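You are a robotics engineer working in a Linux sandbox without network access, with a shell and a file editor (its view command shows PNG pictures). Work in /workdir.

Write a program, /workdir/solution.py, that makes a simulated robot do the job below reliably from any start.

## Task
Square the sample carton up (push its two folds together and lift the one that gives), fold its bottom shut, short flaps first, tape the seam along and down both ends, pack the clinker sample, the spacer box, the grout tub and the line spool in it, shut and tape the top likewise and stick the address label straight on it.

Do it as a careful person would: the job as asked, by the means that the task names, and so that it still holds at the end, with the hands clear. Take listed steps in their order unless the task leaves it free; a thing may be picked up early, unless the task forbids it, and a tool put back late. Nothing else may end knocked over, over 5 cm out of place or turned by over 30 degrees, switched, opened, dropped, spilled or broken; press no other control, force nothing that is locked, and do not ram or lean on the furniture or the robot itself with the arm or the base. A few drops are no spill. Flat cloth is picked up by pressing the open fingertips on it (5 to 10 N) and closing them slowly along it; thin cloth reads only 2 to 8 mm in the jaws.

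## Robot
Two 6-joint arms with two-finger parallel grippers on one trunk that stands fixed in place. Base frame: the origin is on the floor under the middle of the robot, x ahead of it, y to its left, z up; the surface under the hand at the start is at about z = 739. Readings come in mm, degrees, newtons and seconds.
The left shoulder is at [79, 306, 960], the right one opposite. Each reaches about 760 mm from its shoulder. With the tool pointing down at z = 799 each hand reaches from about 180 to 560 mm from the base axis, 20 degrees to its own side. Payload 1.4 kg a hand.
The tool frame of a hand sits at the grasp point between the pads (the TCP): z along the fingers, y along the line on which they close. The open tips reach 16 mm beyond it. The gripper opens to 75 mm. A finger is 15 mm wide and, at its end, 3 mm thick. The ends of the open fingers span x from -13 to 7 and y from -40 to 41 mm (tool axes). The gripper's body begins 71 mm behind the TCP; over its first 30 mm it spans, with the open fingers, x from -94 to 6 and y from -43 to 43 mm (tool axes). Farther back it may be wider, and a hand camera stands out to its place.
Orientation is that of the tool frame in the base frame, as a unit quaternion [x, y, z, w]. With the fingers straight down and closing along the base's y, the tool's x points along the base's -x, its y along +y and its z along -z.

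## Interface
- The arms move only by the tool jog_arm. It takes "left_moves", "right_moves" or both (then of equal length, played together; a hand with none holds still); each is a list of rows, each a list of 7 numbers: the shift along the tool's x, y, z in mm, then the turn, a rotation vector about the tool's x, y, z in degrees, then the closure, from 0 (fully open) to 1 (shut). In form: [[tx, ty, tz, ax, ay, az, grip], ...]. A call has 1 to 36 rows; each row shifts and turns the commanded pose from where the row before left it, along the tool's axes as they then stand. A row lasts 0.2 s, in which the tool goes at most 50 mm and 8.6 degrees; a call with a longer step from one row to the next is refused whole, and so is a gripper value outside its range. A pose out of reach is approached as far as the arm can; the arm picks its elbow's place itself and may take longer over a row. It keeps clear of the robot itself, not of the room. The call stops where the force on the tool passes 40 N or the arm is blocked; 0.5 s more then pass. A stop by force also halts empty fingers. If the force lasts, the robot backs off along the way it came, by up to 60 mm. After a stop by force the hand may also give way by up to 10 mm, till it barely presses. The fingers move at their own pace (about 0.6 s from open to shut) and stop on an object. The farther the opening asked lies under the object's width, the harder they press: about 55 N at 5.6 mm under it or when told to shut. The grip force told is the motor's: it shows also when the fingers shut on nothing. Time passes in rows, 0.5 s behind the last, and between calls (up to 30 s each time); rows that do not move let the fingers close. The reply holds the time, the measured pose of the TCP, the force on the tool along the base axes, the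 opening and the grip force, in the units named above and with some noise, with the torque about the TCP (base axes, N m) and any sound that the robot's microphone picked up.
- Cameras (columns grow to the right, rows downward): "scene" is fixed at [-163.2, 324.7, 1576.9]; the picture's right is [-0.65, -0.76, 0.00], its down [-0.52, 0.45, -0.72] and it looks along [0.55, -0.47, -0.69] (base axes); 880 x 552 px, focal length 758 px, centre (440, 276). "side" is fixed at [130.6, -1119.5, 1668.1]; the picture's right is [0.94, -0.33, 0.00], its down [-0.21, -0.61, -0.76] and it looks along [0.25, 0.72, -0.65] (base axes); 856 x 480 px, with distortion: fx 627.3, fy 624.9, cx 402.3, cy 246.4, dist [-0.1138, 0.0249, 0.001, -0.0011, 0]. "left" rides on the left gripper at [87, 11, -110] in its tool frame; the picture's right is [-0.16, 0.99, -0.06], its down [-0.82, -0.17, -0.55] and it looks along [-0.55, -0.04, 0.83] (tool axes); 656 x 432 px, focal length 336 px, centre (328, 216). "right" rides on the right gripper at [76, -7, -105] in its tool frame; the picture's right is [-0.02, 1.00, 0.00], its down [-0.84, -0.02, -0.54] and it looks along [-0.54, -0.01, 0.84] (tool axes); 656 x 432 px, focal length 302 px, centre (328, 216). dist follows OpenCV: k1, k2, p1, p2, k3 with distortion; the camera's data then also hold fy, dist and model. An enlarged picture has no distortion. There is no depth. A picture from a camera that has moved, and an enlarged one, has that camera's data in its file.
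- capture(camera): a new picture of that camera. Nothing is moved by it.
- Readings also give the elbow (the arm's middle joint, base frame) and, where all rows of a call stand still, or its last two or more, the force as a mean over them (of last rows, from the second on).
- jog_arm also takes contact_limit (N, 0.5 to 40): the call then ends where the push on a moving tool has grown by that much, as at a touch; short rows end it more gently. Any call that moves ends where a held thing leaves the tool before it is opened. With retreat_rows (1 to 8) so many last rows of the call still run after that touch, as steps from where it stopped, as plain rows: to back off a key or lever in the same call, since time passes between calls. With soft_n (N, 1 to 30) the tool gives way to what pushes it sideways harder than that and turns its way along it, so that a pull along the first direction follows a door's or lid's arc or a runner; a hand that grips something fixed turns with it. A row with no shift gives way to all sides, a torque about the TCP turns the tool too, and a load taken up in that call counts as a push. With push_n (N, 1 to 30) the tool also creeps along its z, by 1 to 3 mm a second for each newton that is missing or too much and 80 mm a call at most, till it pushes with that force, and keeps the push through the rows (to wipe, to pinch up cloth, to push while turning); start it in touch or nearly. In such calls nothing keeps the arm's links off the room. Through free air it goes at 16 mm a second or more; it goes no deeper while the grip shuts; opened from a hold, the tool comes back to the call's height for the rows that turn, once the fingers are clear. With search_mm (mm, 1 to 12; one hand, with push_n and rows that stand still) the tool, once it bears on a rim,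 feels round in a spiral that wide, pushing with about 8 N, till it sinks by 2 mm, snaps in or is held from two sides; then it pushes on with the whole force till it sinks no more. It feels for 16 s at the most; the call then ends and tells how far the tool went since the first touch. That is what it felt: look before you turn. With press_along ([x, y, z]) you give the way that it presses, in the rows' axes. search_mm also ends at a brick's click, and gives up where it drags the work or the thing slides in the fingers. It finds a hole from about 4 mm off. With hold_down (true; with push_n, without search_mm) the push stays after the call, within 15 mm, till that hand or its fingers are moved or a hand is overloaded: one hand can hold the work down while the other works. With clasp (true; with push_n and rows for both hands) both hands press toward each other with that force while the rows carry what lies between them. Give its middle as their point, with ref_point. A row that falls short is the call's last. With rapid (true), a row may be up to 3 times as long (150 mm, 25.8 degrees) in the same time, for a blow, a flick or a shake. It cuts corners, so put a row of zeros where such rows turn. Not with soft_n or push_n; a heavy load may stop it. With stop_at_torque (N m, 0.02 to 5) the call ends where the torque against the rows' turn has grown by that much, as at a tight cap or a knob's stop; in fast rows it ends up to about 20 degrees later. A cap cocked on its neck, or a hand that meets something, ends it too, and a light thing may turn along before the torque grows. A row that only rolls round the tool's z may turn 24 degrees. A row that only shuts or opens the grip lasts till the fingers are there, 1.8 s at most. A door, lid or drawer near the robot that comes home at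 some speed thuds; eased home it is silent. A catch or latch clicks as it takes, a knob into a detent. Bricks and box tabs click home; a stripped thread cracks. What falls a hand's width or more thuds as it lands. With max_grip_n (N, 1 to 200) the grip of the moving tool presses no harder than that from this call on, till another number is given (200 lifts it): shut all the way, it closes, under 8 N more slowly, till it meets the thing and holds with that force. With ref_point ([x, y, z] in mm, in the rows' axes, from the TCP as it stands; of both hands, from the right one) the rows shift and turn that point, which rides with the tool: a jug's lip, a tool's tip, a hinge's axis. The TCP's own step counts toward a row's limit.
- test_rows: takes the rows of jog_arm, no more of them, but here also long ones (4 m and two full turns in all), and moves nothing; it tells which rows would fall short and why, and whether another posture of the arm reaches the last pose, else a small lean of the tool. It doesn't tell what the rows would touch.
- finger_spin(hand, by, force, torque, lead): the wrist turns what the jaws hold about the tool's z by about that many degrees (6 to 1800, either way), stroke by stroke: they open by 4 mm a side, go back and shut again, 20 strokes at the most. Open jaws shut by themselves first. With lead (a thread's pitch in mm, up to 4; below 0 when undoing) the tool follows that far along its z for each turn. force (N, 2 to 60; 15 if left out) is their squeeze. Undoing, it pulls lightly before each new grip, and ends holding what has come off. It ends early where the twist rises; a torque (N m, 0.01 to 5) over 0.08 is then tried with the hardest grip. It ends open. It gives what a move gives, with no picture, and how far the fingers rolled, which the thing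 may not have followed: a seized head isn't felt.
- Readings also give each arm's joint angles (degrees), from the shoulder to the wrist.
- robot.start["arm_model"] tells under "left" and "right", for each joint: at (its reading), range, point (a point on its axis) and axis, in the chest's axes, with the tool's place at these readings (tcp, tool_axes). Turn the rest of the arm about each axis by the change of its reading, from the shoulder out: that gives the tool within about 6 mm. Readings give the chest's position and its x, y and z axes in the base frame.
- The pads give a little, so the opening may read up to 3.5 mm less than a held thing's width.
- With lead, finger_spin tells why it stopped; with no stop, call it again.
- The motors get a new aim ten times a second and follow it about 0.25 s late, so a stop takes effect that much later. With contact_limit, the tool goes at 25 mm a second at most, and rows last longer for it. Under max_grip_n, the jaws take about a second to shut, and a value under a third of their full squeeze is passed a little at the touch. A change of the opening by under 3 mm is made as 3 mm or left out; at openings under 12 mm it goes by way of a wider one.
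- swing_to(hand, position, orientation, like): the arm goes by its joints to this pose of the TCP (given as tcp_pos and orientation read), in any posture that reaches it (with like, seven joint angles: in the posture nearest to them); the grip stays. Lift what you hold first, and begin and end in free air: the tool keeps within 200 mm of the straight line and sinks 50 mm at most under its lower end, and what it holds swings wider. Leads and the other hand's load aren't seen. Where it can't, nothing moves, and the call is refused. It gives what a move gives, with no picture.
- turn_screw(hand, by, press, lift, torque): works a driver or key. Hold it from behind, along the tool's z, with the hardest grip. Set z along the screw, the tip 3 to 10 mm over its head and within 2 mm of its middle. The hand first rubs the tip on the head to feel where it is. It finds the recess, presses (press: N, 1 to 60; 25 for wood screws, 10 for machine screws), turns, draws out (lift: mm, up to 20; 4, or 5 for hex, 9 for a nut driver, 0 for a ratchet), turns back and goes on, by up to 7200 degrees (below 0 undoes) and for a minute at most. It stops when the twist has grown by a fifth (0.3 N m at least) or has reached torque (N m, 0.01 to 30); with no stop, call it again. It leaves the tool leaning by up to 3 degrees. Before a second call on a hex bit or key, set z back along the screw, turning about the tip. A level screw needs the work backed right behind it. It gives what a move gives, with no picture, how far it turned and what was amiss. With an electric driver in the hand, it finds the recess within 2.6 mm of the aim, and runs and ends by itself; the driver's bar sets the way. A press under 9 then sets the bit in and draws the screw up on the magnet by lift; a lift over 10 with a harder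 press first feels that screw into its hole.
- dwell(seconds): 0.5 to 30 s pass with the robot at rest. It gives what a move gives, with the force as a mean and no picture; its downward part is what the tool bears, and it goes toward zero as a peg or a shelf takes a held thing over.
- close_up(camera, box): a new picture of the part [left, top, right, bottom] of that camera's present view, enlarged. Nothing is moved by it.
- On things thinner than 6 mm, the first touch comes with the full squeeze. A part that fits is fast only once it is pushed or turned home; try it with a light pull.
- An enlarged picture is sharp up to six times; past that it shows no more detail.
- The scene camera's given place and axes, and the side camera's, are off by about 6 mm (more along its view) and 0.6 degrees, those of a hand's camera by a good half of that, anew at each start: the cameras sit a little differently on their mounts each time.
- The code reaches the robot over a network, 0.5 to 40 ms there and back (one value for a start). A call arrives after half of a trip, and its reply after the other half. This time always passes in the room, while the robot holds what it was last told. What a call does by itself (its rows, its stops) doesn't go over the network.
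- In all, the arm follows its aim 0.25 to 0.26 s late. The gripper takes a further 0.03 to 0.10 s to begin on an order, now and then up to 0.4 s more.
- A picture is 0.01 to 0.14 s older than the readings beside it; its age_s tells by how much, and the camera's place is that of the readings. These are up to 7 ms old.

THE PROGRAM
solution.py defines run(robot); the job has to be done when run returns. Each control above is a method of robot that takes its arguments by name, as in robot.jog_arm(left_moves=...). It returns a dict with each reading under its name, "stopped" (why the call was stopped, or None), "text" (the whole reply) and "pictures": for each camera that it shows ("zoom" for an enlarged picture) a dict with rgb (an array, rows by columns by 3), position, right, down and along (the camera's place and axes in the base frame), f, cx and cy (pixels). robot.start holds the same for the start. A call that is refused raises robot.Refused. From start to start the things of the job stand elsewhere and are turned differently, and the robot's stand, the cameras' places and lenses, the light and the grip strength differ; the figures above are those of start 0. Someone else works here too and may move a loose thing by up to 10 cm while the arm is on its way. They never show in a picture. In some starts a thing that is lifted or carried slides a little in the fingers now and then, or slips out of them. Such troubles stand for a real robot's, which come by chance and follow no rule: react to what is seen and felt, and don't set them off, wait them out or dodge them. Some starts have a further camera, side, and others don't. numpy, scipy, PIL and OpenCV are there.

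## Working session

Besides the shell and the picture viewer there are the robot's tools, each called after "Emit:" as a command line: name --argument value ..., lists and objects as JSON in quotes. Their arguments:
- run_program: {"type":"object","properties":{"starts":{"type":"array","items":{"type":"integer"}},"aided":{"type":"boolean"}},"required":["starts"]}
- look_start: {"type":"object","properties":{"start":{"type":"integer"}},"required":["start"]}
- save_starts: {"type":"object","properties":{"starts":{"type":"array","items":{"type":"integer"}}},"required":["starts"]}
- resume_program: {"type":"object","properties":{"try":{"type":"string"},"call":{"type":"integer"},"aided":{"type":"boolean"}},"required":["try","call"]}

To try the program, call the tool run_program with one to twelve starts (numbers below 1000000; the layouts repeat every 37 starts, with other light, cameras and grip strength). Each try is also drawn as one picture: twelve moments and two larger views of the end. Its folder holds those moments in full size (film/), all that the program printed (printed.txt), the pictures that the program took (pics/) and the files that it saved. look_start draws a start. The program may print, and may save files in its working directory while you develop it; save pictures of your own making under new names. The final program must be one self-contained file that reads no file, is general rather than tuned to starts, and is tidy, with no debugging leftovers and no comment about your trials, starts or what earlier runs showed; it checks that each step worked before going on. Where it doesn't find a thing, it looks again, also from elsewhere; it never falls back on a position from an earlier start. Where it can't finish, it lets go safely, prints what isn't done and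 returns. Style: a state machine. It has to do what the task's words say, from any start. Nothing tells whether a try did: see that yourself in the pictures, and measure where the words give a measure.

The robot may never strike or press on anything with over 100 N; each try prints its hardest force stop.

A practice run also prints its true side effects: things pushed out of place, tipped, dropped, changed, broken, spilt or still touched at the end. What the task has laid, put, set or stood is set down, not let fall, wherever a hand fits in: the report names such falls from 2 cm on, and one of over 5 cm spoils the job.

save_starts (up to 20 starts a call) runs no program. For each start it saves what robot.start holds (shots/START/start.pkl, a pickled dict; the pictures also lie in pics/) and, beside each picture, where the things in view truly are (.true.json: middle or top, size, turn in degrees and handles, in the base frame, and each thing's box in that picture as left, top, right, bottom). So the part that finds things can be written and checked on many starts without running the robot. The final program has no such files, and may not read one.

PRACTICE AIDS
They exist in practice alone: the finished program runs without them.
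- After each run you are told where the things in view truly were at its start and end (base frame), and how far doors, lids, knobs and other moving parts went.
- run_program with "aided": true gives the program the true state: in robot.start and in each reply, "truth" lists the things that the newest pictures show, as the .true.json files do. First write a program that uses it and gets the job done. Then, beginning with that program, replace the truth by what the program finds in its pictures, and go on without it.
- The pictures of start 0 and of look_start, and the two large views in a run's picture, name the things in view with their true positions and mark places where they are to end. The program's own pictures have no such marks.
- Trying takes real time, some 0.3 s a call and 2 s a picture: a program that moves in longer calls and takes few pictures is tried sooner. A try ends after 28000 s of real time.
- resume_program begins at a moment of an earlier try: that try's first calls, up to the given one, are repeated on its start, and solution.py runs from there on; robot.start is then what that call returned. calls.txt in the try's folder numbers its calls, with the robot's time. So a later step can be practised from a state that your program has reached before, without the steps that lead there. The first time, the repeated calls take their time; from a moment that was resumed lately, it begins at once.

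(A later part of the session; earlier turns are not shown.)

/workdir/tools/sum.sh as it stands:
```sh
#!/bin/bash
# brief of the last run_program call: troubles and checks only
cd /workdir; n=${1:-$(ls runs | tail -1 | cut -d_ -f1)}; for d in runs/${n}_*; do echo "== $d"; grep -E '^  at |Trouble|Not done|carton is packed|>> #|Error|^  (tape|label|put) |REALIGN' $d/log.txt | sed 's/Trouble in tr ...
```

Emit:
run_program --starts '[0,1,2,3,4,5]' --aided true

```text
start 0: the program ran to its end; ended at 2327 s after 1922 calls; force stops 0; side effects: none; picture: runs/085_start0/film.png
truly, at the start (base frame, mm): sample carton middle [371.0, -266.0, 741.0], turned -67.0 degrees; clinker sample middle [297.0, 3.0, 752.0], turned -118.0 degrees; sample carton inside top [330.0, -283.0, 823.0], turned -67.0 degrees; spacer box middle [438.0, -25.0, 756.0], turned 131.0 degrees; grout tub middle [436.0, 98.0, 757.0], turned 67.0 degrees; line spool middle [345.0, 128.0, 758.0], turned 23.0 degrees; address label middle [547.0, 17.0, 815.0], turned -89.0 degrees; sample carton left bottom flap middle [279.0, -272.0, 748.0], turned to 0.0 degrees (shut 90.0, open 0.0); sample carton front bottom flap middle [287.0, -301.0, 741.0], turned to 0.0 degrees (shut 90.0, open 0.0); sample carton left wall middle [359.0, -238.0, 748.0], turned to 2.0 degrees (shut 90.0, open 0.0); sample carton left top flap middle [440.0, -205.0, 748.0], turned to 0.0 degrees (shut 90.0, open 0.0); sample carton front top flap middle [455.0, -231.0, 741.0], turned to 0.0 degrees (shut 90.0, open 0.0); sample carton back bottom flap middle [348.0, -449.0, 751.0], turned to 0.0 degrees (shut 90.0, open 0.0); sample carton back wall middle [432.0, -414.0, 751.0], turned to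 178.0 degrees (shut 90.0, open 0.0); sample carton right bottom flap middle [363.0, -475.0, 744.0], turned to -0.0 degrees (shut 90.0, open 0.0); crayon pack middle [484.0, 227.0, 750.0], turned -27.0 degrees
truly, at the end (base frame, mm): sample carton middle [526.0, -147.0, 792.0], turned -62.0 degrees; clinker sample middle [433.0, -201.0, 759.0], turned 119.0 degrees; sample carton inside top [454.0, -186.0, 747.0], turned -62.0 degrees; spacer box middle [496.0, -182.0, 762.0], turned 120.0 degrees; grout tub middle [486.0, -266.0, 764.0], turned 7.0 degrees; line spool middle [463.0, -119.0, 765.0], turned 130.0 degrees; address label middle [547.0, 17.0, 815.0], turned -89.0 degrees; sample carton back top flap middle [386.0, -227.0, 883.0], turned to 4.1 degrees (shut 90.0, open 0.0); crayon pack middle [484.0, 227.0, 750.0], turned -27.0 degrees; sample carton back wall middle [384.0, -229.0, 792.0], turned to 91.8 degrees (shut 90.0, open 0.0); red tape gun middle [450.0, -692.0, 768.0], turned 29.0 degrees; sample carton right top flap middle [508.0, -286.0, 879.0], turned to -0.2 degrees (shut 90.0, open 0.0); sample carton right wall middle [508.0, -286.0, 792.0], turned to 88.2 degrees (shut 90.0, open 0.0); sample carton back bottom flap middle [420.0, -209.0, 741.0], turned to 90.0 degrees (shut 90.0, open 0.0); sample carton right bottom flap middle [488.0, -251.0, 745.0], turned to 89.7 degrees (shut 90.0, open 0.0)
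truly, parts that move: sample carton left bottom flap turns from 90 (shut) to 0 (open) degrees: 0 at the start, -0.6 to 128.3 on the way, 89.7 at the end; sample carton front bottom flap turns from 90 (shut) to 0 (open) degrees: 0 at the start, -4.7 to 90.3 on the way, 90 at the end; sample carton left wall turns from 90 (shut) to 0 (open) degrees: 2 at the start, 2 to 135 on the way, 88.2 at the end; sample carton left top flap turns from 90 (shut) to 0 (open) degrees: 0 at the start, 0 to 1.1 on the way, 0.7 at the end; sample carton front top flap turns from 90 (shut) to 0 (open) degrees: 0 at the start, -7.6 to 5.9 on the way, 1.2 at the end; sample carton back bottom flap turns from 90 (shut) to 0 (open) degrees: 0 at the start, -4.7 to 90.3 on the way, 90 at the end; sample carton back wall turns from 90 (shut) to 0 (open) degrees: 178 at the start, 45 to 178 on the way, 91.8 at the end; sample carton right bottom flap turns from 90 (shut) to 0 (open) degrees: -0 at the start, -11.2 to 124.4 on the way, 89.7 at the end

start 1: the program ran to its end; ended at 1270 s after 1169 calls; force stops 0; side effects: none; picture: runs/085_start1/film.png
truly, at the start (base frame, mm): sample carton middle [503.0, -78.0, 737.0], turned -64.0 degrees; clinker sample middle [403.0, 163.0, 748.0], turned 91.0 degrees; sample carton inside top [463.0, -98.0, 819.0], turned -64.0 degrees; spacer box middle [503.0, 113.0, 753.0], turned -76.0 degrees; grout tub middle [470.0, 234.0, 756.0], turned 104.0 degrees; line spool middle [352.0, 319.0, 753.0], turned -140.0 degrees; address label middle [578.0, 221.0, 811.0], turned -94.0 degrees; sample carton left bottom flap middle [411.0, -90.0, 744.0], turned to 0.0 degrees (shut 90.0, open 0.0); sample carton front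 bottom flap middle [421.0, -118.0, 737.0], turned to 0.0 degrees (shut 90.0, open 0.0); label feeder middle [604.0, 219.0, 773.0], turned -94.0 degrees; sample carton left wall middle [489.0, -51.0, 744.0], turned to 2.0 degrees (shut 90.0, open 0.0); sample carton left top flap middle [567.0, -12.0, 744.0], turned to 0.0 degrees (shut 90.0, open 0.0); crayon pack middle [547.0, 402.0, 746.0], turned 23.0 degrees; sample carton front top flap middle [584.0, -37.0, 737.0], turned to 0.0 degrees (shut 90.0, open 0.0); sample carton back bottom flap middle [492.0, -261.0, 747.0], turned to 0.0 degrees (shut 90.0, open 0.0); sample carton right bottom flap middle [509.0, -287.0, 740.0], turned to -0.0 degrees (shut 90.0, open 0.0)
truly, at the end (base frame, mm): sample carton middle [555.0, -158.0, 788.0], turned -55.0 degrees; clinker sample middle [451.0, -202.0, 755.0], turned -57.0 degrees; sample carton inside top [488.0, -205.0, 743.0], turned -55.0 degrees; spacer box middle [514.0, 153.0, 753.0], turned -72.0 degrees; grout tub middle [514.0, -275.0, 763.0], turned 31.0 degrees; line spool middle [477.0, -126.0, 761.0], turned -104.0 degrees; address label middle [578.0, 221.0, 811.0], turned -94.0 degrees; sample carton back top flap middle [420.0, -248.0, 879.0], turned to 1.6 degrees (shut 90.0, open 0.0); crayon pack middle [547.0, 402.0, 746.0], turned 23.0 degrees; sample carton back wall middle [419.0, -249.0, 788.0], turned to 88.9 degrees (shut 90.0, open 0.0); red tape gun middle [535.0, -535.0, 764.0], turned 40.0 degrees; sample carton right top flap middle [550.0, -295.0, 875.0], turned to 0.0 degrees (shut 90.0, open 0.0); sample carton back bottom flap middle [452.0, -226.0, 737.0], turned to 90.1 degrees (shut 90.0, open 0.0); label feeder middle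 [604.0, 219.0, 773.0], turned -94.0 degrees; sample carton right wall middle [550.0, -296.0, 788.0], turned to 91.1 degrees (shut 90.0, open 0.0); sample carton left top flap middle [423.0, -111.0, 875.0], turned to -1.5 degrees (shut 90.0, open 0.0)
truly, parts that move: sample carton left bottom flap turns from 90 (shut) to 0 (open) degrees: 0 at the start, -0.4 to 127.6 on the way, 89.8 at the end; sample carton front bottom flap turns from 90 (shut) to 0 (open) degrees: 0 at the start, -3 to 90.3 on the way, 90.1 at the end; sample carton left wall turns from 90 (shut) to 0 (open) degrees: 2 at the start, 2 to 135 on the way, 91.1 at the end; sample carton left top flap turns from 90 (shut) to 0 (open) degrees: 0 at the start, -3.1 to 1.3 on the way, -1.5 at the end; sample carton front top flap turns from 90 (shut) to 0 (open) degrees: 0 at the start, -9.1 to 13.1 on the way, -1.4 at the end; sample carton back bottom flap turns from 90 (shut) to 0 (open) degrees: 0 at the start, -8.3 to 90.3 on the way, 90.1 at the end; sample carton right bottom flap turns from 90 (shut) to 0 (open) degrees: -0 at the start, -0 to 126.8 on the way, 89.8 at the end; sample carton right wall turns from 90 (shut) to 0 (open) degrees: 2 at the start, 2 to 135 on the way, 91.1 at the end

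start 2: the program ran to its end; ended at 1350 s after 1209 calls; force stops 0; side effects: none; picture: runs/085_start2/film.png
truly, at the start (base frame, mm): sample carton middle [464.0, -227.0, 736.0], turned -54.0 degrees; clinker sample middle [412.0, -7.0, 747.0], turned -177.0 degrees; sample carton inside top [428.0, -253.0, 818.0], turned -54.0 degrees; spacer box middle [496.0, 95.0, 751.0], turned -67.0 degrees; grout tub middle [356.0, 69.0, 754.0], turned 119.0 degrees; line spool middle [510.0, -17.0, 753.0], turned 60.0 degrees; address label middle [612.0, 21.0, 809.0], turned -78.0 degrees; sample carton left bottom flap middle [375.0, -254.0, 743.0], turned to 0.0 degrees (shut 90.0, open 0.0); sample carton front bottom flap middle [390.0, -281.0, 736.0], turned to 0.0 degrees (shut 90.0, open 0.0); sample carton left wall middle [446.0, -203.0, 743.0], turned to 2.0 degrees (shut 90.0, open 0.0); sample carton left top flap middle [517.0, -151.0, 743.0], turned to 0.0 degrees (shut 90.0, open 0.0); sample carton back bottom flap middle [484.0, -410.0, 746.0], turned to 0.0 degrees (shut 90.0, open 0.0); sample carton front top flap middle [538.0, -173.0, 736.0], turned to 0.0 degrees (shut 90.0, open 0.0); sample carton back wall middle [558.0, -356.0, 746.0], turned to 178.0 degrees (shut 90.0, open 0.0); sample carton right bottom flap middle [505.0, -432.0, 739.0], turned to -0.0 degrees (shut 90.0, open 0.0); sample carton back top flap middle [632.0, -303.0, 746.0], turned to 0.0 degrees (shut 90.0, open 0.0)
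truly, at the end (base frame, mm): sample carton middle [528.0, -205.0, 787.0], turned -61.0 degrees; clinker sample middle [423.0, -240.0, 754.0], turned -61.0 degrees; sample carton inside top [456.0, -244.0, 742.0], turned -61.0 degrees; spacer box middle [507.0, 112.0, 751.0], turned -68.0 degrees; grout tub middle [483.0, -317.0, 762.0], turned 102.0 degrees; line spool middle [452.0, -164.0, 761.0], turned 180.0 degrees; address label middle [612.0, 21.0, 809.0], turned -78.0 degrees; sample carton back top flap middle [387.0, -285.0, 878.0], turned to 1.1 degrees (shut 90.0, open 0.0); sample carton back wall middle [386.0, -286.0, 787.0], turned to 91.2 degrees (shut 90.0, open 0.0); sample carton right top flap middle [511.0, -343.0, 874.0], turned to 0.0 degrees (shut 90.0, open 0.0); sample carton right wall middle [511.0, -343.0, 787.0], turned to 88.8 degrees (shut 90.0, open 0.0); sample carton back bottom flap middle [422.0, -266.0, 736.0], turned to 90.2 degrees (shut 90.0, open 0.0); crayon pack middle [550.0, 256.0, 745.0], turned -22.0 degrees; sample carton right bottom flap middle [491.0, -308.0, 740.0], turned to 89.9 degrees (shut 90.0, open 0.0); sample carton left top flap middle [404.0, -147.0, 874.0], turned to 0.3 degrees (shut 90.0, open 0.0); sample carton left wall middle [403.0, -147.0, 787.0], turned to 88.8 degrees (shut 90.0, open 0.0)
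truly, parts that move: sample carton left bottom flap turns from 90 (shut) to 0 (open) degrees: 0 at the start, -0.9 to 124.1 on the way, 89.9 at the end; sample carton front bottom flap turns from 90 (shut) to 0 (open) degrees: 0 at the start, -0.5 to 90.3 on the way, 90.2 at the end; sample carton left wall turns from 90 (shut) to 0 (open) degrees: 2 at the start, 2 to 135 on the way, 88.8 at the end; sample carton left top flap turns from 90 (shut) to 0 (open) degrees: 0 at the start, 0 to 0.3 on the way, 0.3 at the end; sample carton back bottom flap turns from 90 (shut) to 0 (open) degrees: 0 at the start, -12.5 to 90.3 on the way, 90.2 at the end; sample carton front top flap turns from 90 (shut) to 0 (open) degrees: 0 at the start, -13.3 to 2.9 on the way, -1.5 at the end; sample carton back wall turns from 90 (shut) to 0 (open) degrees: 178 at the start, 45 to 178 on the way, 91.2 at the end; sample carton right bottom flap turns from 90 (shut) to 0 (open) degrees: -0 at the start, -1.1 to 122.5 on the way, 89.9 at the end

start 3: the program ran to its end; ended at 1464 s after 1300 calls; force stops 0; side effects: none; picture: runs/085_start3/film.png
truly, at the start (base frame, mm): clinker sample middle [454.0, 81.0, 761.0], turned 70.0 degrees; sample carton inside top [434.0, -231.0, 832.0], turned -118.0 degrees; spacer box middle [511.0, -60.0, 766.0], turned -84.0 degrees; grout tub middle [432.0, 209.0, 767.0], turned -30.0 degrees; line spool middle [608.0, 90.0, 766.0], turned 172.0 degrees; address label middle [612.0, -35.0, 823.0], turned -92.0 degrees; sample carton left bottom flap middle [411.0, -184.0, 757.0], turned to 0.0 degrees (shut 90.0, open 0.0); sample carton front bottom flap middle [393.0, -209.0, 750.0], turned to 0.0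 degrees (shut 90.0, open 0.0); sample carton back bottom flap middle [318.0, -350.0, 759.0], turned to 0.0 degrees (shut 90.0, open 0.0); sample carton left wall middle [488.0, -225.0, 757.0], turned to 2.0 degrees (shut 90.0, open 0.0); sample carton right bottom flap middle [307.0, -378.0, 753.0], turned to -0.0 degrees (shut 90.0, open 0.0); sample carton back wall middle [399.0, -393.0, 759.0], turned to 178.0 degrees (shut 90.0, open 0.0); sample carton right wall middle [384.0, -420.0, 753.0], turned to 2.0 degrees (shut 90.0, open 0.0); sample carton left top flap middle [565.0, -266.0, 757.0], turned to 0.0 degrees (shut 90.0, open 0.0); sample carton front top flap middle [554.0, -294.0, 750.0], turned to 0.0 degrees (shut 90.0, open 0.0); sample carton back top flap middle [479.0, -436.0, 759.0], turned to 0.0 degrees (shut 90.0, open 0.0)
truly, at the end (base frame, mm): sample carton middle [539.0, -169.0, 801.0], turned -56.0 degrees; clinker sample middle [437.0, -212.0, 768.0], turned 122.0 degrees; sample carton inside top [472.0, -215.0, 756.0], turned -56.0 degrees; spacer box middle [504.0, -199.0, 773.0], turned -59.0 degrees; grout tub middle [508.0, -279.0, 775.0], turned -116.0 degrees; line spool middle [462.0, -129.0, 773.0], turned -50.0 degrees; address label middle [437.0, -238.0, 853.0], turned -146.0 degrees; red tape gun middle [415.0, -643.0, 777.0], turned 9.0 degrees; sample carton back wall middle [403.0, -259.0, 801.0], turned to 89.3 degrees (shut 90.0, open 0.0); sample carton back top flap middle [436.0, -236.0, 851.0], turned to 90.2 degrees (shut 90.0, open 0.0); sample carton right top flap middle [511.0, -273.0, 847.0], turned to 89.9 degrees (shut 90.0, open 0.0); sample carton back bottom flap middle [436.0, -236.0, 750.0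], turned to 90.0 degrees (shut 90.0, open 0.0); sample carton right wall middle [534.0, -307.0, 801.0], turned to 90.7 degrees (shut 90.0, open 0.0); sample carton left top flap middle [430.0, -156.0, 847.0], turned to 89.9 degrees (shut 90.0, open 0.0); sample carton right bottom flap middle [511.0, -273.0, 754.0], turned to 89.7 degrees (shut 90.0, open 0.0); sample carton front top flap middle [506.0, -192.0, 851.0], turned to 90.2 degrees (shut 90.0, open 0.0)
truly, parts that move: sample carton left bottom flap turns from 90 (shut) to 0 (open) degrees: 0 at the start, -0.4 to 128.5 on the way, 89.7 at the end; sample carton front bottom flap turns from 90 (shut) to 0 (open) degrees: 0 at the start, -2.3 to 90.3 on the way, 90 at the end; sample carton back bottom flap turns from 90 (shut) to 0 (open) degrees: 0 at the start, -8.7 to 90.3 on the way, 90 at the end; sample carton left wall turns from 90 (shut) to 0 (open) degrees: 2 at the start, 2 to 135 on the way, 90.7 at the end; sample carton right bottom flap turns from 90 (shut) to 0 (open) degrees: -0 at the start, -0 to 125.7 on the way, 89.7 at the end; sample carton back wall turns from 90 (shut) to 0 (open) degrees: 178 at the start, 45 to 178 on the way, 89.3 at the end; sample carton right wall turns from 90 (shut) to 0 (open) degrees: 2 at the start, 2 to 135 on the way, 90.7 at the end; sample carton left top flap turns from 90 (shut) to 0 (open) degrees: 0 at the start, -0.1 to 119.4 on the way, 89.9 at the end

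start 4: the program ran to its end; ended at 1585 s after 1391 calls; force stops 0; side effects: none; picture: runs/085_start4/film.png
truly, at the start (base frame, mm): sample carton middle [358.0, -124.0, 737.0], turned -82.0 degrees; clinker sample middle [323.0, 127.0, 747.0], turned -91.0 degrees; sample carton inside top [314.0, -130.0, 818.0], turned -82.0 degrees; spacer box middle [471.0, 233.0, 753.0], turned 93.0 degrees; grout tub middle [590.0, 248.0, 753.0], turned -60.0 degrees; line spool middle [436.0, 146.0, 752.0], turned -93.0 degrees; address label middle [537.0, 104.0, 810.0], turned -95.0 degrees; sample carton left bottom flap middle [268.0, -107.0, 743.0], turned to 0.0 degrees (shut 90.0, open 0.0); sample carton left wall middle [354.0, -94.0, 743.0], turned to 2.0 degrees (shut 90.0, open 0.0); sample carton front bottom flap middle [268.0, -137.0, 737.0], turned to 0.0 degrees (shut 90.0, open 0.0); sample carton left top flap middle [441.0, -82.0, 743.0], turned to 0.0 degrees (shut 90.0, open 0.0); sample carton front top flap middle [449.0, -112.0, 737.0], turned to 0.0 degrees (shut 90.0, open 0.0); sample carton back bottom flap middle [290.0, -295.0, 746.0], turned to 0.0 degrees (shut 90.0, open 0.0); sample carton back wall middle [380.0, -283.0, 746.0], turned to 178.0 degrees (shut 90.0, open 0.0); sample carton right bottom flap middle [298.0, -325.0, 739.0], turned to -0.0 degrees (shut 90.0, open 0.0); sample carton right wall middle [385.0, -313.0, 739.0], turned to 2.0 degrees (shut 90.0, open 0.0)
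truly, at the end (base frame, mm): sample carton middle [542.0, -177.0, 787.0], turned -57.0 degrees; clinker sample middle [441.0, -217.0, 754.0], turned -58.0 degrees; sample carton inside top [474.0, -222.0, 743.0], turned -57.0 degrees; spacer box middle [512.0, -203.0, 760.0], turned 123.0 degrees; grout tub middle [508.0, -286.0, 760.0], turned 124.0 degrees; line spool middle [465.0, -138.0, 760.0], turned -29.0 degrees; address label middle [438.0, -243.0, 840.0], turned -148.0 degrees; crayon pack middle [492.0, 327.0, 746.0], turned 0.0 degrees; sample carton back wall middle [405.0, -265.0, 787.0], turned to 89.5 degrees (shut 90.0, open 0.0); sample carton back top flap middle [439.0, -243.0, 838.0], turned to 90.2 degrees (shut 90.0, open 0.0); red tape gun middle [518.0, -489.0, 764.0], turned 42.0 degrees; sample carton right top flap middle [513.0, -280.0, 834.0], turned to 89.9 degrees (shut 90.0, open 0.0); sample carton back bottom flap middle [439.0, -243.0, 737.0], turned to 90.0 degrees (shut 90.0, open 0.0); sample carton right wall middle [535.0, -315.0, 787.0], turned to 90.5 degrees (shut 90.0, open 0.0); sample carton left top flap middle [434.0, -162.0, 834.0], turned to 89.9 degrees (shut 90.0, open 0.0); sample carton front top flap middle [508.0, -199.0, 838.0], turned to 90.2 degrees (shut 90.0, open 0.0)
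truly, parts that move: sample carton left bottom flap turns from 90 (shut) to 0 (open) degrees: 0 at the start, -1.1 to 126.2 on the way, 89.7 at the end; sample carton left wall turns from 90 (shut) to 0 (open) degrees: 2 at the start, 2 to 135 on the way, 90.5 at the end; sample carton front bottom flap turns from 90 (shut) to 0 (open) degrees: 0 at the start, -2.9 to 90.3 on the way, 90 at the end; sample carton left top flap turns from 90 (shut) to 0 (open) degrees: 0 at the start, -0.1 to 122.5 on the way, 89.9 at the end; sample carton front top flap turns from 90 (shut) to 0 (open) degrees: 0 at the start, -9.5 to 90.3 on the way, 90.2 at the end; sample carton back bottom flap turns from 90 (shut) to 0 (open) degrees: 0 at the start, -7.3 to 90.3 on the way, 90 at the end; sample carton back wall turns from 90 (shut) to 0 (open) degrees: 178 at the start, 45 to 178 on the way, 89.5 at the end; sample carton right bottom flap turns from 90 (shut) to 0 (open) degrees: -0 at the start, -0.1 to 125.6 on the way, 89.7 at the end

start 5: the program ran to its end; ended at 1785 s after 1631 calls; force stops 0; side effects: none; picture: runs/085_start5/film.png
truly, at the start (base frame, mm): sample carton middle [442.0, -138.0, 744.0], turned -100.0 degrees; clinker sample middle [339.0, 53.0, 754.0], turned -102.0 degrees; sample carton inside top [398.0, -131.0, 826.0], turned -100.0 degrees; spacer box middle [470.0, 28.0, 759.0], turned 0.0 degrees; grout tub middle [336.0, 240.0, 762.0], turned -161.0 degrees; line spool middle [459.0, 159.0, 760.0], turned 166.0 degrees; address label middle [568.0, 96.0, 817.0], turned -88.0 degrees; sample carton left bottom flap middle [361.0, -94.0, 751.0], turned to 0.0 degrees (shut 90.0, open 0.0); sample carton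 front bottom flap middle [352.0, -123.0, 744.0], turned to 0.0 degrees (shut 90.0, open 0.0); sample carton left wall middle [447.0, -108.0, 751.0], turned to 2.0 degrees (shut 90.0, open 0.0); sample carton back bottom flap middle [325.0, -281.0, 753.0], turned to 0.0 degrees (shut 90.0, open 0.0); sample carton right bottom flap middle [324.0, -311.0, 747.0], turned to -0.0 degrees (shut 90.0, open 0.0); sample carton back wall middle [415.0, -296.0, 753.0], turned to 178.0 degrees (shut 90.0, open 0.0); sample carton left top flap middle [533.0, -123.0, 751.0], turned to 0.0 degrees (shut 90.0, open 0.0); sample carton right wall middle [410.0, -326.0, 747.0], turned to 2.0 degrees (shut 90.0, open 0.0); sample carton front top flap middle [532.0, -153.0, 744.0], turned to 0.0 degrees (shut 90.0, open 0.0)
truly, at the end (base frame, mm): sample carton middle [533.0, -177.0, 794.0], turned -56.0 degrees; clinker sample middle [438.0, -218.0, 762.0], turned 122.0 degrees; sample carton inside top [465.0, -223.0, 750.0], turned -56.0 degrees; spacer box middle [507.0, -207.0, 765.0], turned -58.0 degrees; grout tub middle [489.0, -292.0, 769.0], turned 113.0 degrees; line spool middle [454.0, -139.0, 767.0], turned 48.0 degrees; address label middle [428.0, -241.0, 847.0], turned -147.0 degrees; crayon pack middle [493.0, 303.0, 753.0], turned -6.0 degrees; sample carton back wall middle [395.0, -266.0, 794.0], turned to 89.0 degrees (shut 90.0, open 0.0); sample carton back top flap middle [429.0, -243.0, 845.0], turned to 90.2 degrees (shut 90.0, open 0.0); red tape gun middle [482.0, -580.0, 771.0], turned 5.0 degrees; sample carton right top flap middle [504.0, -280.0, 841.0], turned to 89.9 degrees (shut 90.0, open 0.0); sample carton back bottom flap middle [429.0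, -243.0, 744.0], turned to 90.0 degrees (shut 90.0, open 0.0); sample carton right wall middle [526.0, -315.0, 794.0], turned to 91.0 degrees (shut 90.0, open 0.0); sample carton left top flap middle [424.0, -163.0, 841.0], turned to 89.9 degrees (shut 90.0, open 0.0); spare tape roll middle [512.0, -731.0, 766.0], turned -88.0 degrees
truly, parts that move: sample carton left bottom flap turns from 90 (shut) to 0 (open) degrees: 0 at the start, -1.3 to 128.7 on the way, 89.7 at the end; sample carton front bottom flap turns from 90 (shut) to 0 (open) degrees: 0 at the start, -2.4 to 90.3 on the way, 90 at the end; sample carton left wall turns from 90 (shut) to 0 (open) degrees: 2 at the start, 2 to 135 on the way, 91 at the end; sample carton back bottom flap turns from 90 (shut) to 0 (open) degrees: 0 at the start, -7.8 to 90.3 on the way, 90 at the end; sample carton right bottom flap turns from 90 (shut) to 0 (open) degrees: -0 at the start, -0 to 126.1 on the way, 89.8 at the end; sample carton back wall turns from 90 (shut) to 0 (open) degrees: 178 at the start, 45 to 178 on the way, 89 at the end; sample carton left top flap turns from 90 (shut) to 0 (open) degrees: 0 at the start, 0 to 121.7 on the way, 89.9 at the end; sample carton right wall turns from 90 (shut) to 0 (open) degrees: 2 at the start, 2 to 135 on the way, 91 at the end
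```

```bash
cd /workdir && tools/sum.sh 2>&1 | head -150; cat tmp/dry.txt | tail -20; wc -l src/*.py
```

```text
== runs/085_start0
  at square>inspect>follow
! square the carton up: the carton is not as expected
  at square>inspect>follow
! square the carton up: the carton is not as expected
  at square>jog
! square the carton up: stopped in row 6 (right hand): the arm was blocked; the commanded pose is now the measured one
  at square>inspect>follow
! square the carton up: the carton is not as expected
  at fold_short>jog
! shut and tape the bottom: stopped in row 3 (right hand): the held thing left the tool; the commanded pose is now the measured one
  tape ------------- ------------- (False, True)
726 REALIGN
  tape 9999999999411 9999999999300 (True, True)
 grout m10 (-13 -74 -28) 67 line m6 (41 73 -28) 8 clinker m-1 (-30 23 -34) 0 spacer m2 (38 -5 -32) 0Not done: shut and tape the top; stick the label on; put the tape gun back
== runs/085_start1
  tape 99999-------- 9999999999200 (True, True)
 grout m8 (-18 -74 -26) 87 line m1 (37 76 -28) -51 clinker m3 (-33 22 -34) 0  at pack>bring>take>jog
! pack the spacer box: stopped in row 5 (right hand): the held thing left the tool; the commanded pose is now the measured one
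942 REALIGN
  at pack>bring>take
! pack the spacer box: the right hand did not get the spacer box
  at pack>bring>take
! pack the spacer box: the right hand did not get the spacer box
  at pack>bring>take
! pack the spacer box: the right hand did not get the spacer box
  at pack>bring>take
! pack the spacer box: the right hand did not get the spacer box
Not done: pack the spacer box; shut and tape the top; stick the label on; put the tape gun back
== runs/085_start2
  tape 9999999999900 9999999999301 (True, True)
 grout m9 (-12 -73 -26) -16 line m1 (39 75 -28) 60 clinker m4 (-30 24 -34) 1  at pack>bring>take
! pack the spacer box: the right hand did not get the spacer box
  at pack>bring>take
! pack the spacer box: the right hand did not get the spacer box
  at recover>let_go>back_off>jog
! pack the spacer box: right hand would fall short: row 1 (row 1: the arm can't take that pose from this posture; short by 11.0 mm and 2.0 degrees; no clear posture reach
  at recover>let_go>back_off>jog
! pack the spacer box: right hand would fall short: row 1 (row 1: the arm can't take that pose from this posture; short by 11.0 mm and 2.0 degrees; no clear posture reach
  at recover>let_go>back_off>jog
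! pack the spacer box: right hand would fall short: row 1 (row 1: the arm can't take that pose from this posture; short by 11.0 mm and 2.0 degrees; no clear posture reach
Not done: pack the spacer box; shut and tape the top; stick the label on; put the tape gun back
== runs/085_start3
  tape 9999999999900 7677999995565 (True, True)
  at pack>bring>take
! pack the grout tub: the right hand did not get the grout tub
 grout m6 (-6 -72 -28) -54 line m5 (38 75 -30) 7 clinker m2 (-29 21 -34) 1 spacer m2 (39 -5 -30) 0  tape 9999999999999 9967866766899 (True, True)
  label (-2 -3 4 1 0 0) q0.62 true (0 -3 -1) 0 tilt 39
  label (-7 0 0 0 0 1) q0.55 true (-1 2 -5) 0 tilt 0
The carton is packed, taped and labelled.
== runs/085_start4
  tape 9999999999900 8899999999000 (True, True)
 grout m8 (-8 -74 -30) 0 line m5 (40 74 -30) 26 clinker m3 (-29 22 -36) 0 spacer m3 (42 -7 -30) 0  tape 9999999999999 9999999999999 (True, True)
  label (-5 -1 3 3 0 0) q0.61 true (-5 -2 -3) 0 tilt 40
  label (-5 10 0 0 0 -1) q0.43 true (-1 3 -5) 0 tilt 0
The carton is packed, taped and labelled.
== runs/085_start5
  tape 9999999999900 9999999999110 (True, True)
 grout m8 (-17 -74 -28) -11  at pack>bring>take>jog
! pack the line spool: stopped in row 5 (right hand): the held thing left the tool; the commanded pose is now the measured one
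  at pack>bring>take>jog
! pack the line spool: stopped in row 4 (right hand): the held thing left the tool; the commanded pose is now the measured one
  at pack>bring>take
! pack the line spool: the right hand did not get the line spool
  at pack>bring>take
! pack the line spool: the right hand did not get the line spool
 line m6 (38 73 -30) -74 clinker m0 (-20 17 -34) 0 spacer m2 (46 -10 -32) -1  tape 999999999999- 9999999999999 (True, True)
  label (-5 1 4 3 -1 0) q0.69 true (-5 1 -1) 0 tilt 40
  label (-5 2 0 0 0 -1) q0.52 true (-1 5 -5) 0 tilt 0
The carton is packed, taped and labelled.
30 n0 34s W2 FAIL clear>ps>plan_squaring: no room
31 n504 60s W1 (-10 14 0) L:sam L:spo sq 0/35/0 0/16/-36 R:gun R:gun R:tub [7] R:spo L:sam [2] R:sam L:box [0] R:box R:gun R:gun
32 n453 60s W0 (-5 -29 0) R:gun sq 0/35/-48 0/16/0 R:gun R:gun R:tub [6] R:spo [4] R:sam [1] R:box R:gun R:gun
33 n471 189s W2 (41 -34 -5) L:box R:gun sq 0/35/-36 0/16/-12 R:gun R:gun R:tub [7] R:spo [6] R:sam [5] R:box R:gun R:gun
34 n453 176s W2 (-17 -11 0) L:tub R:gun sq 25/48/-36 0/16/-12 R:gun R:tub [7] R:spo [6] R:sam [1] R:box R:gun R:gun
35 n440 81s W1 (28 -12 14) sq 0/35/0 0/16/-12 R:gun R:tub L:spo [6] R:spo [2] R:sam L:box [2] R:box R:gun
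36 n481 80s W0 sq 0/35/0 0/16/-36 L:box R:gun sq 0/35/0 0/16/-12 R:gun R:gun R:tub [3] R:spo [3] R:sam L:box [2] R:box R:gun R:gun
   132 src/a_base.py
   204 src/b_arm.py
    63 src/c_view.py
   291 src/d_rig.py
   135 src/e_calib.py
   156 src/f_find.py
    99 src/g_things.py
   171 src/h_poses.py
   204 src/i_scene.py
   179 src/j_porter.py
   128 src/j_squaring.py
   548 src/k_job.py
  2310 total
```

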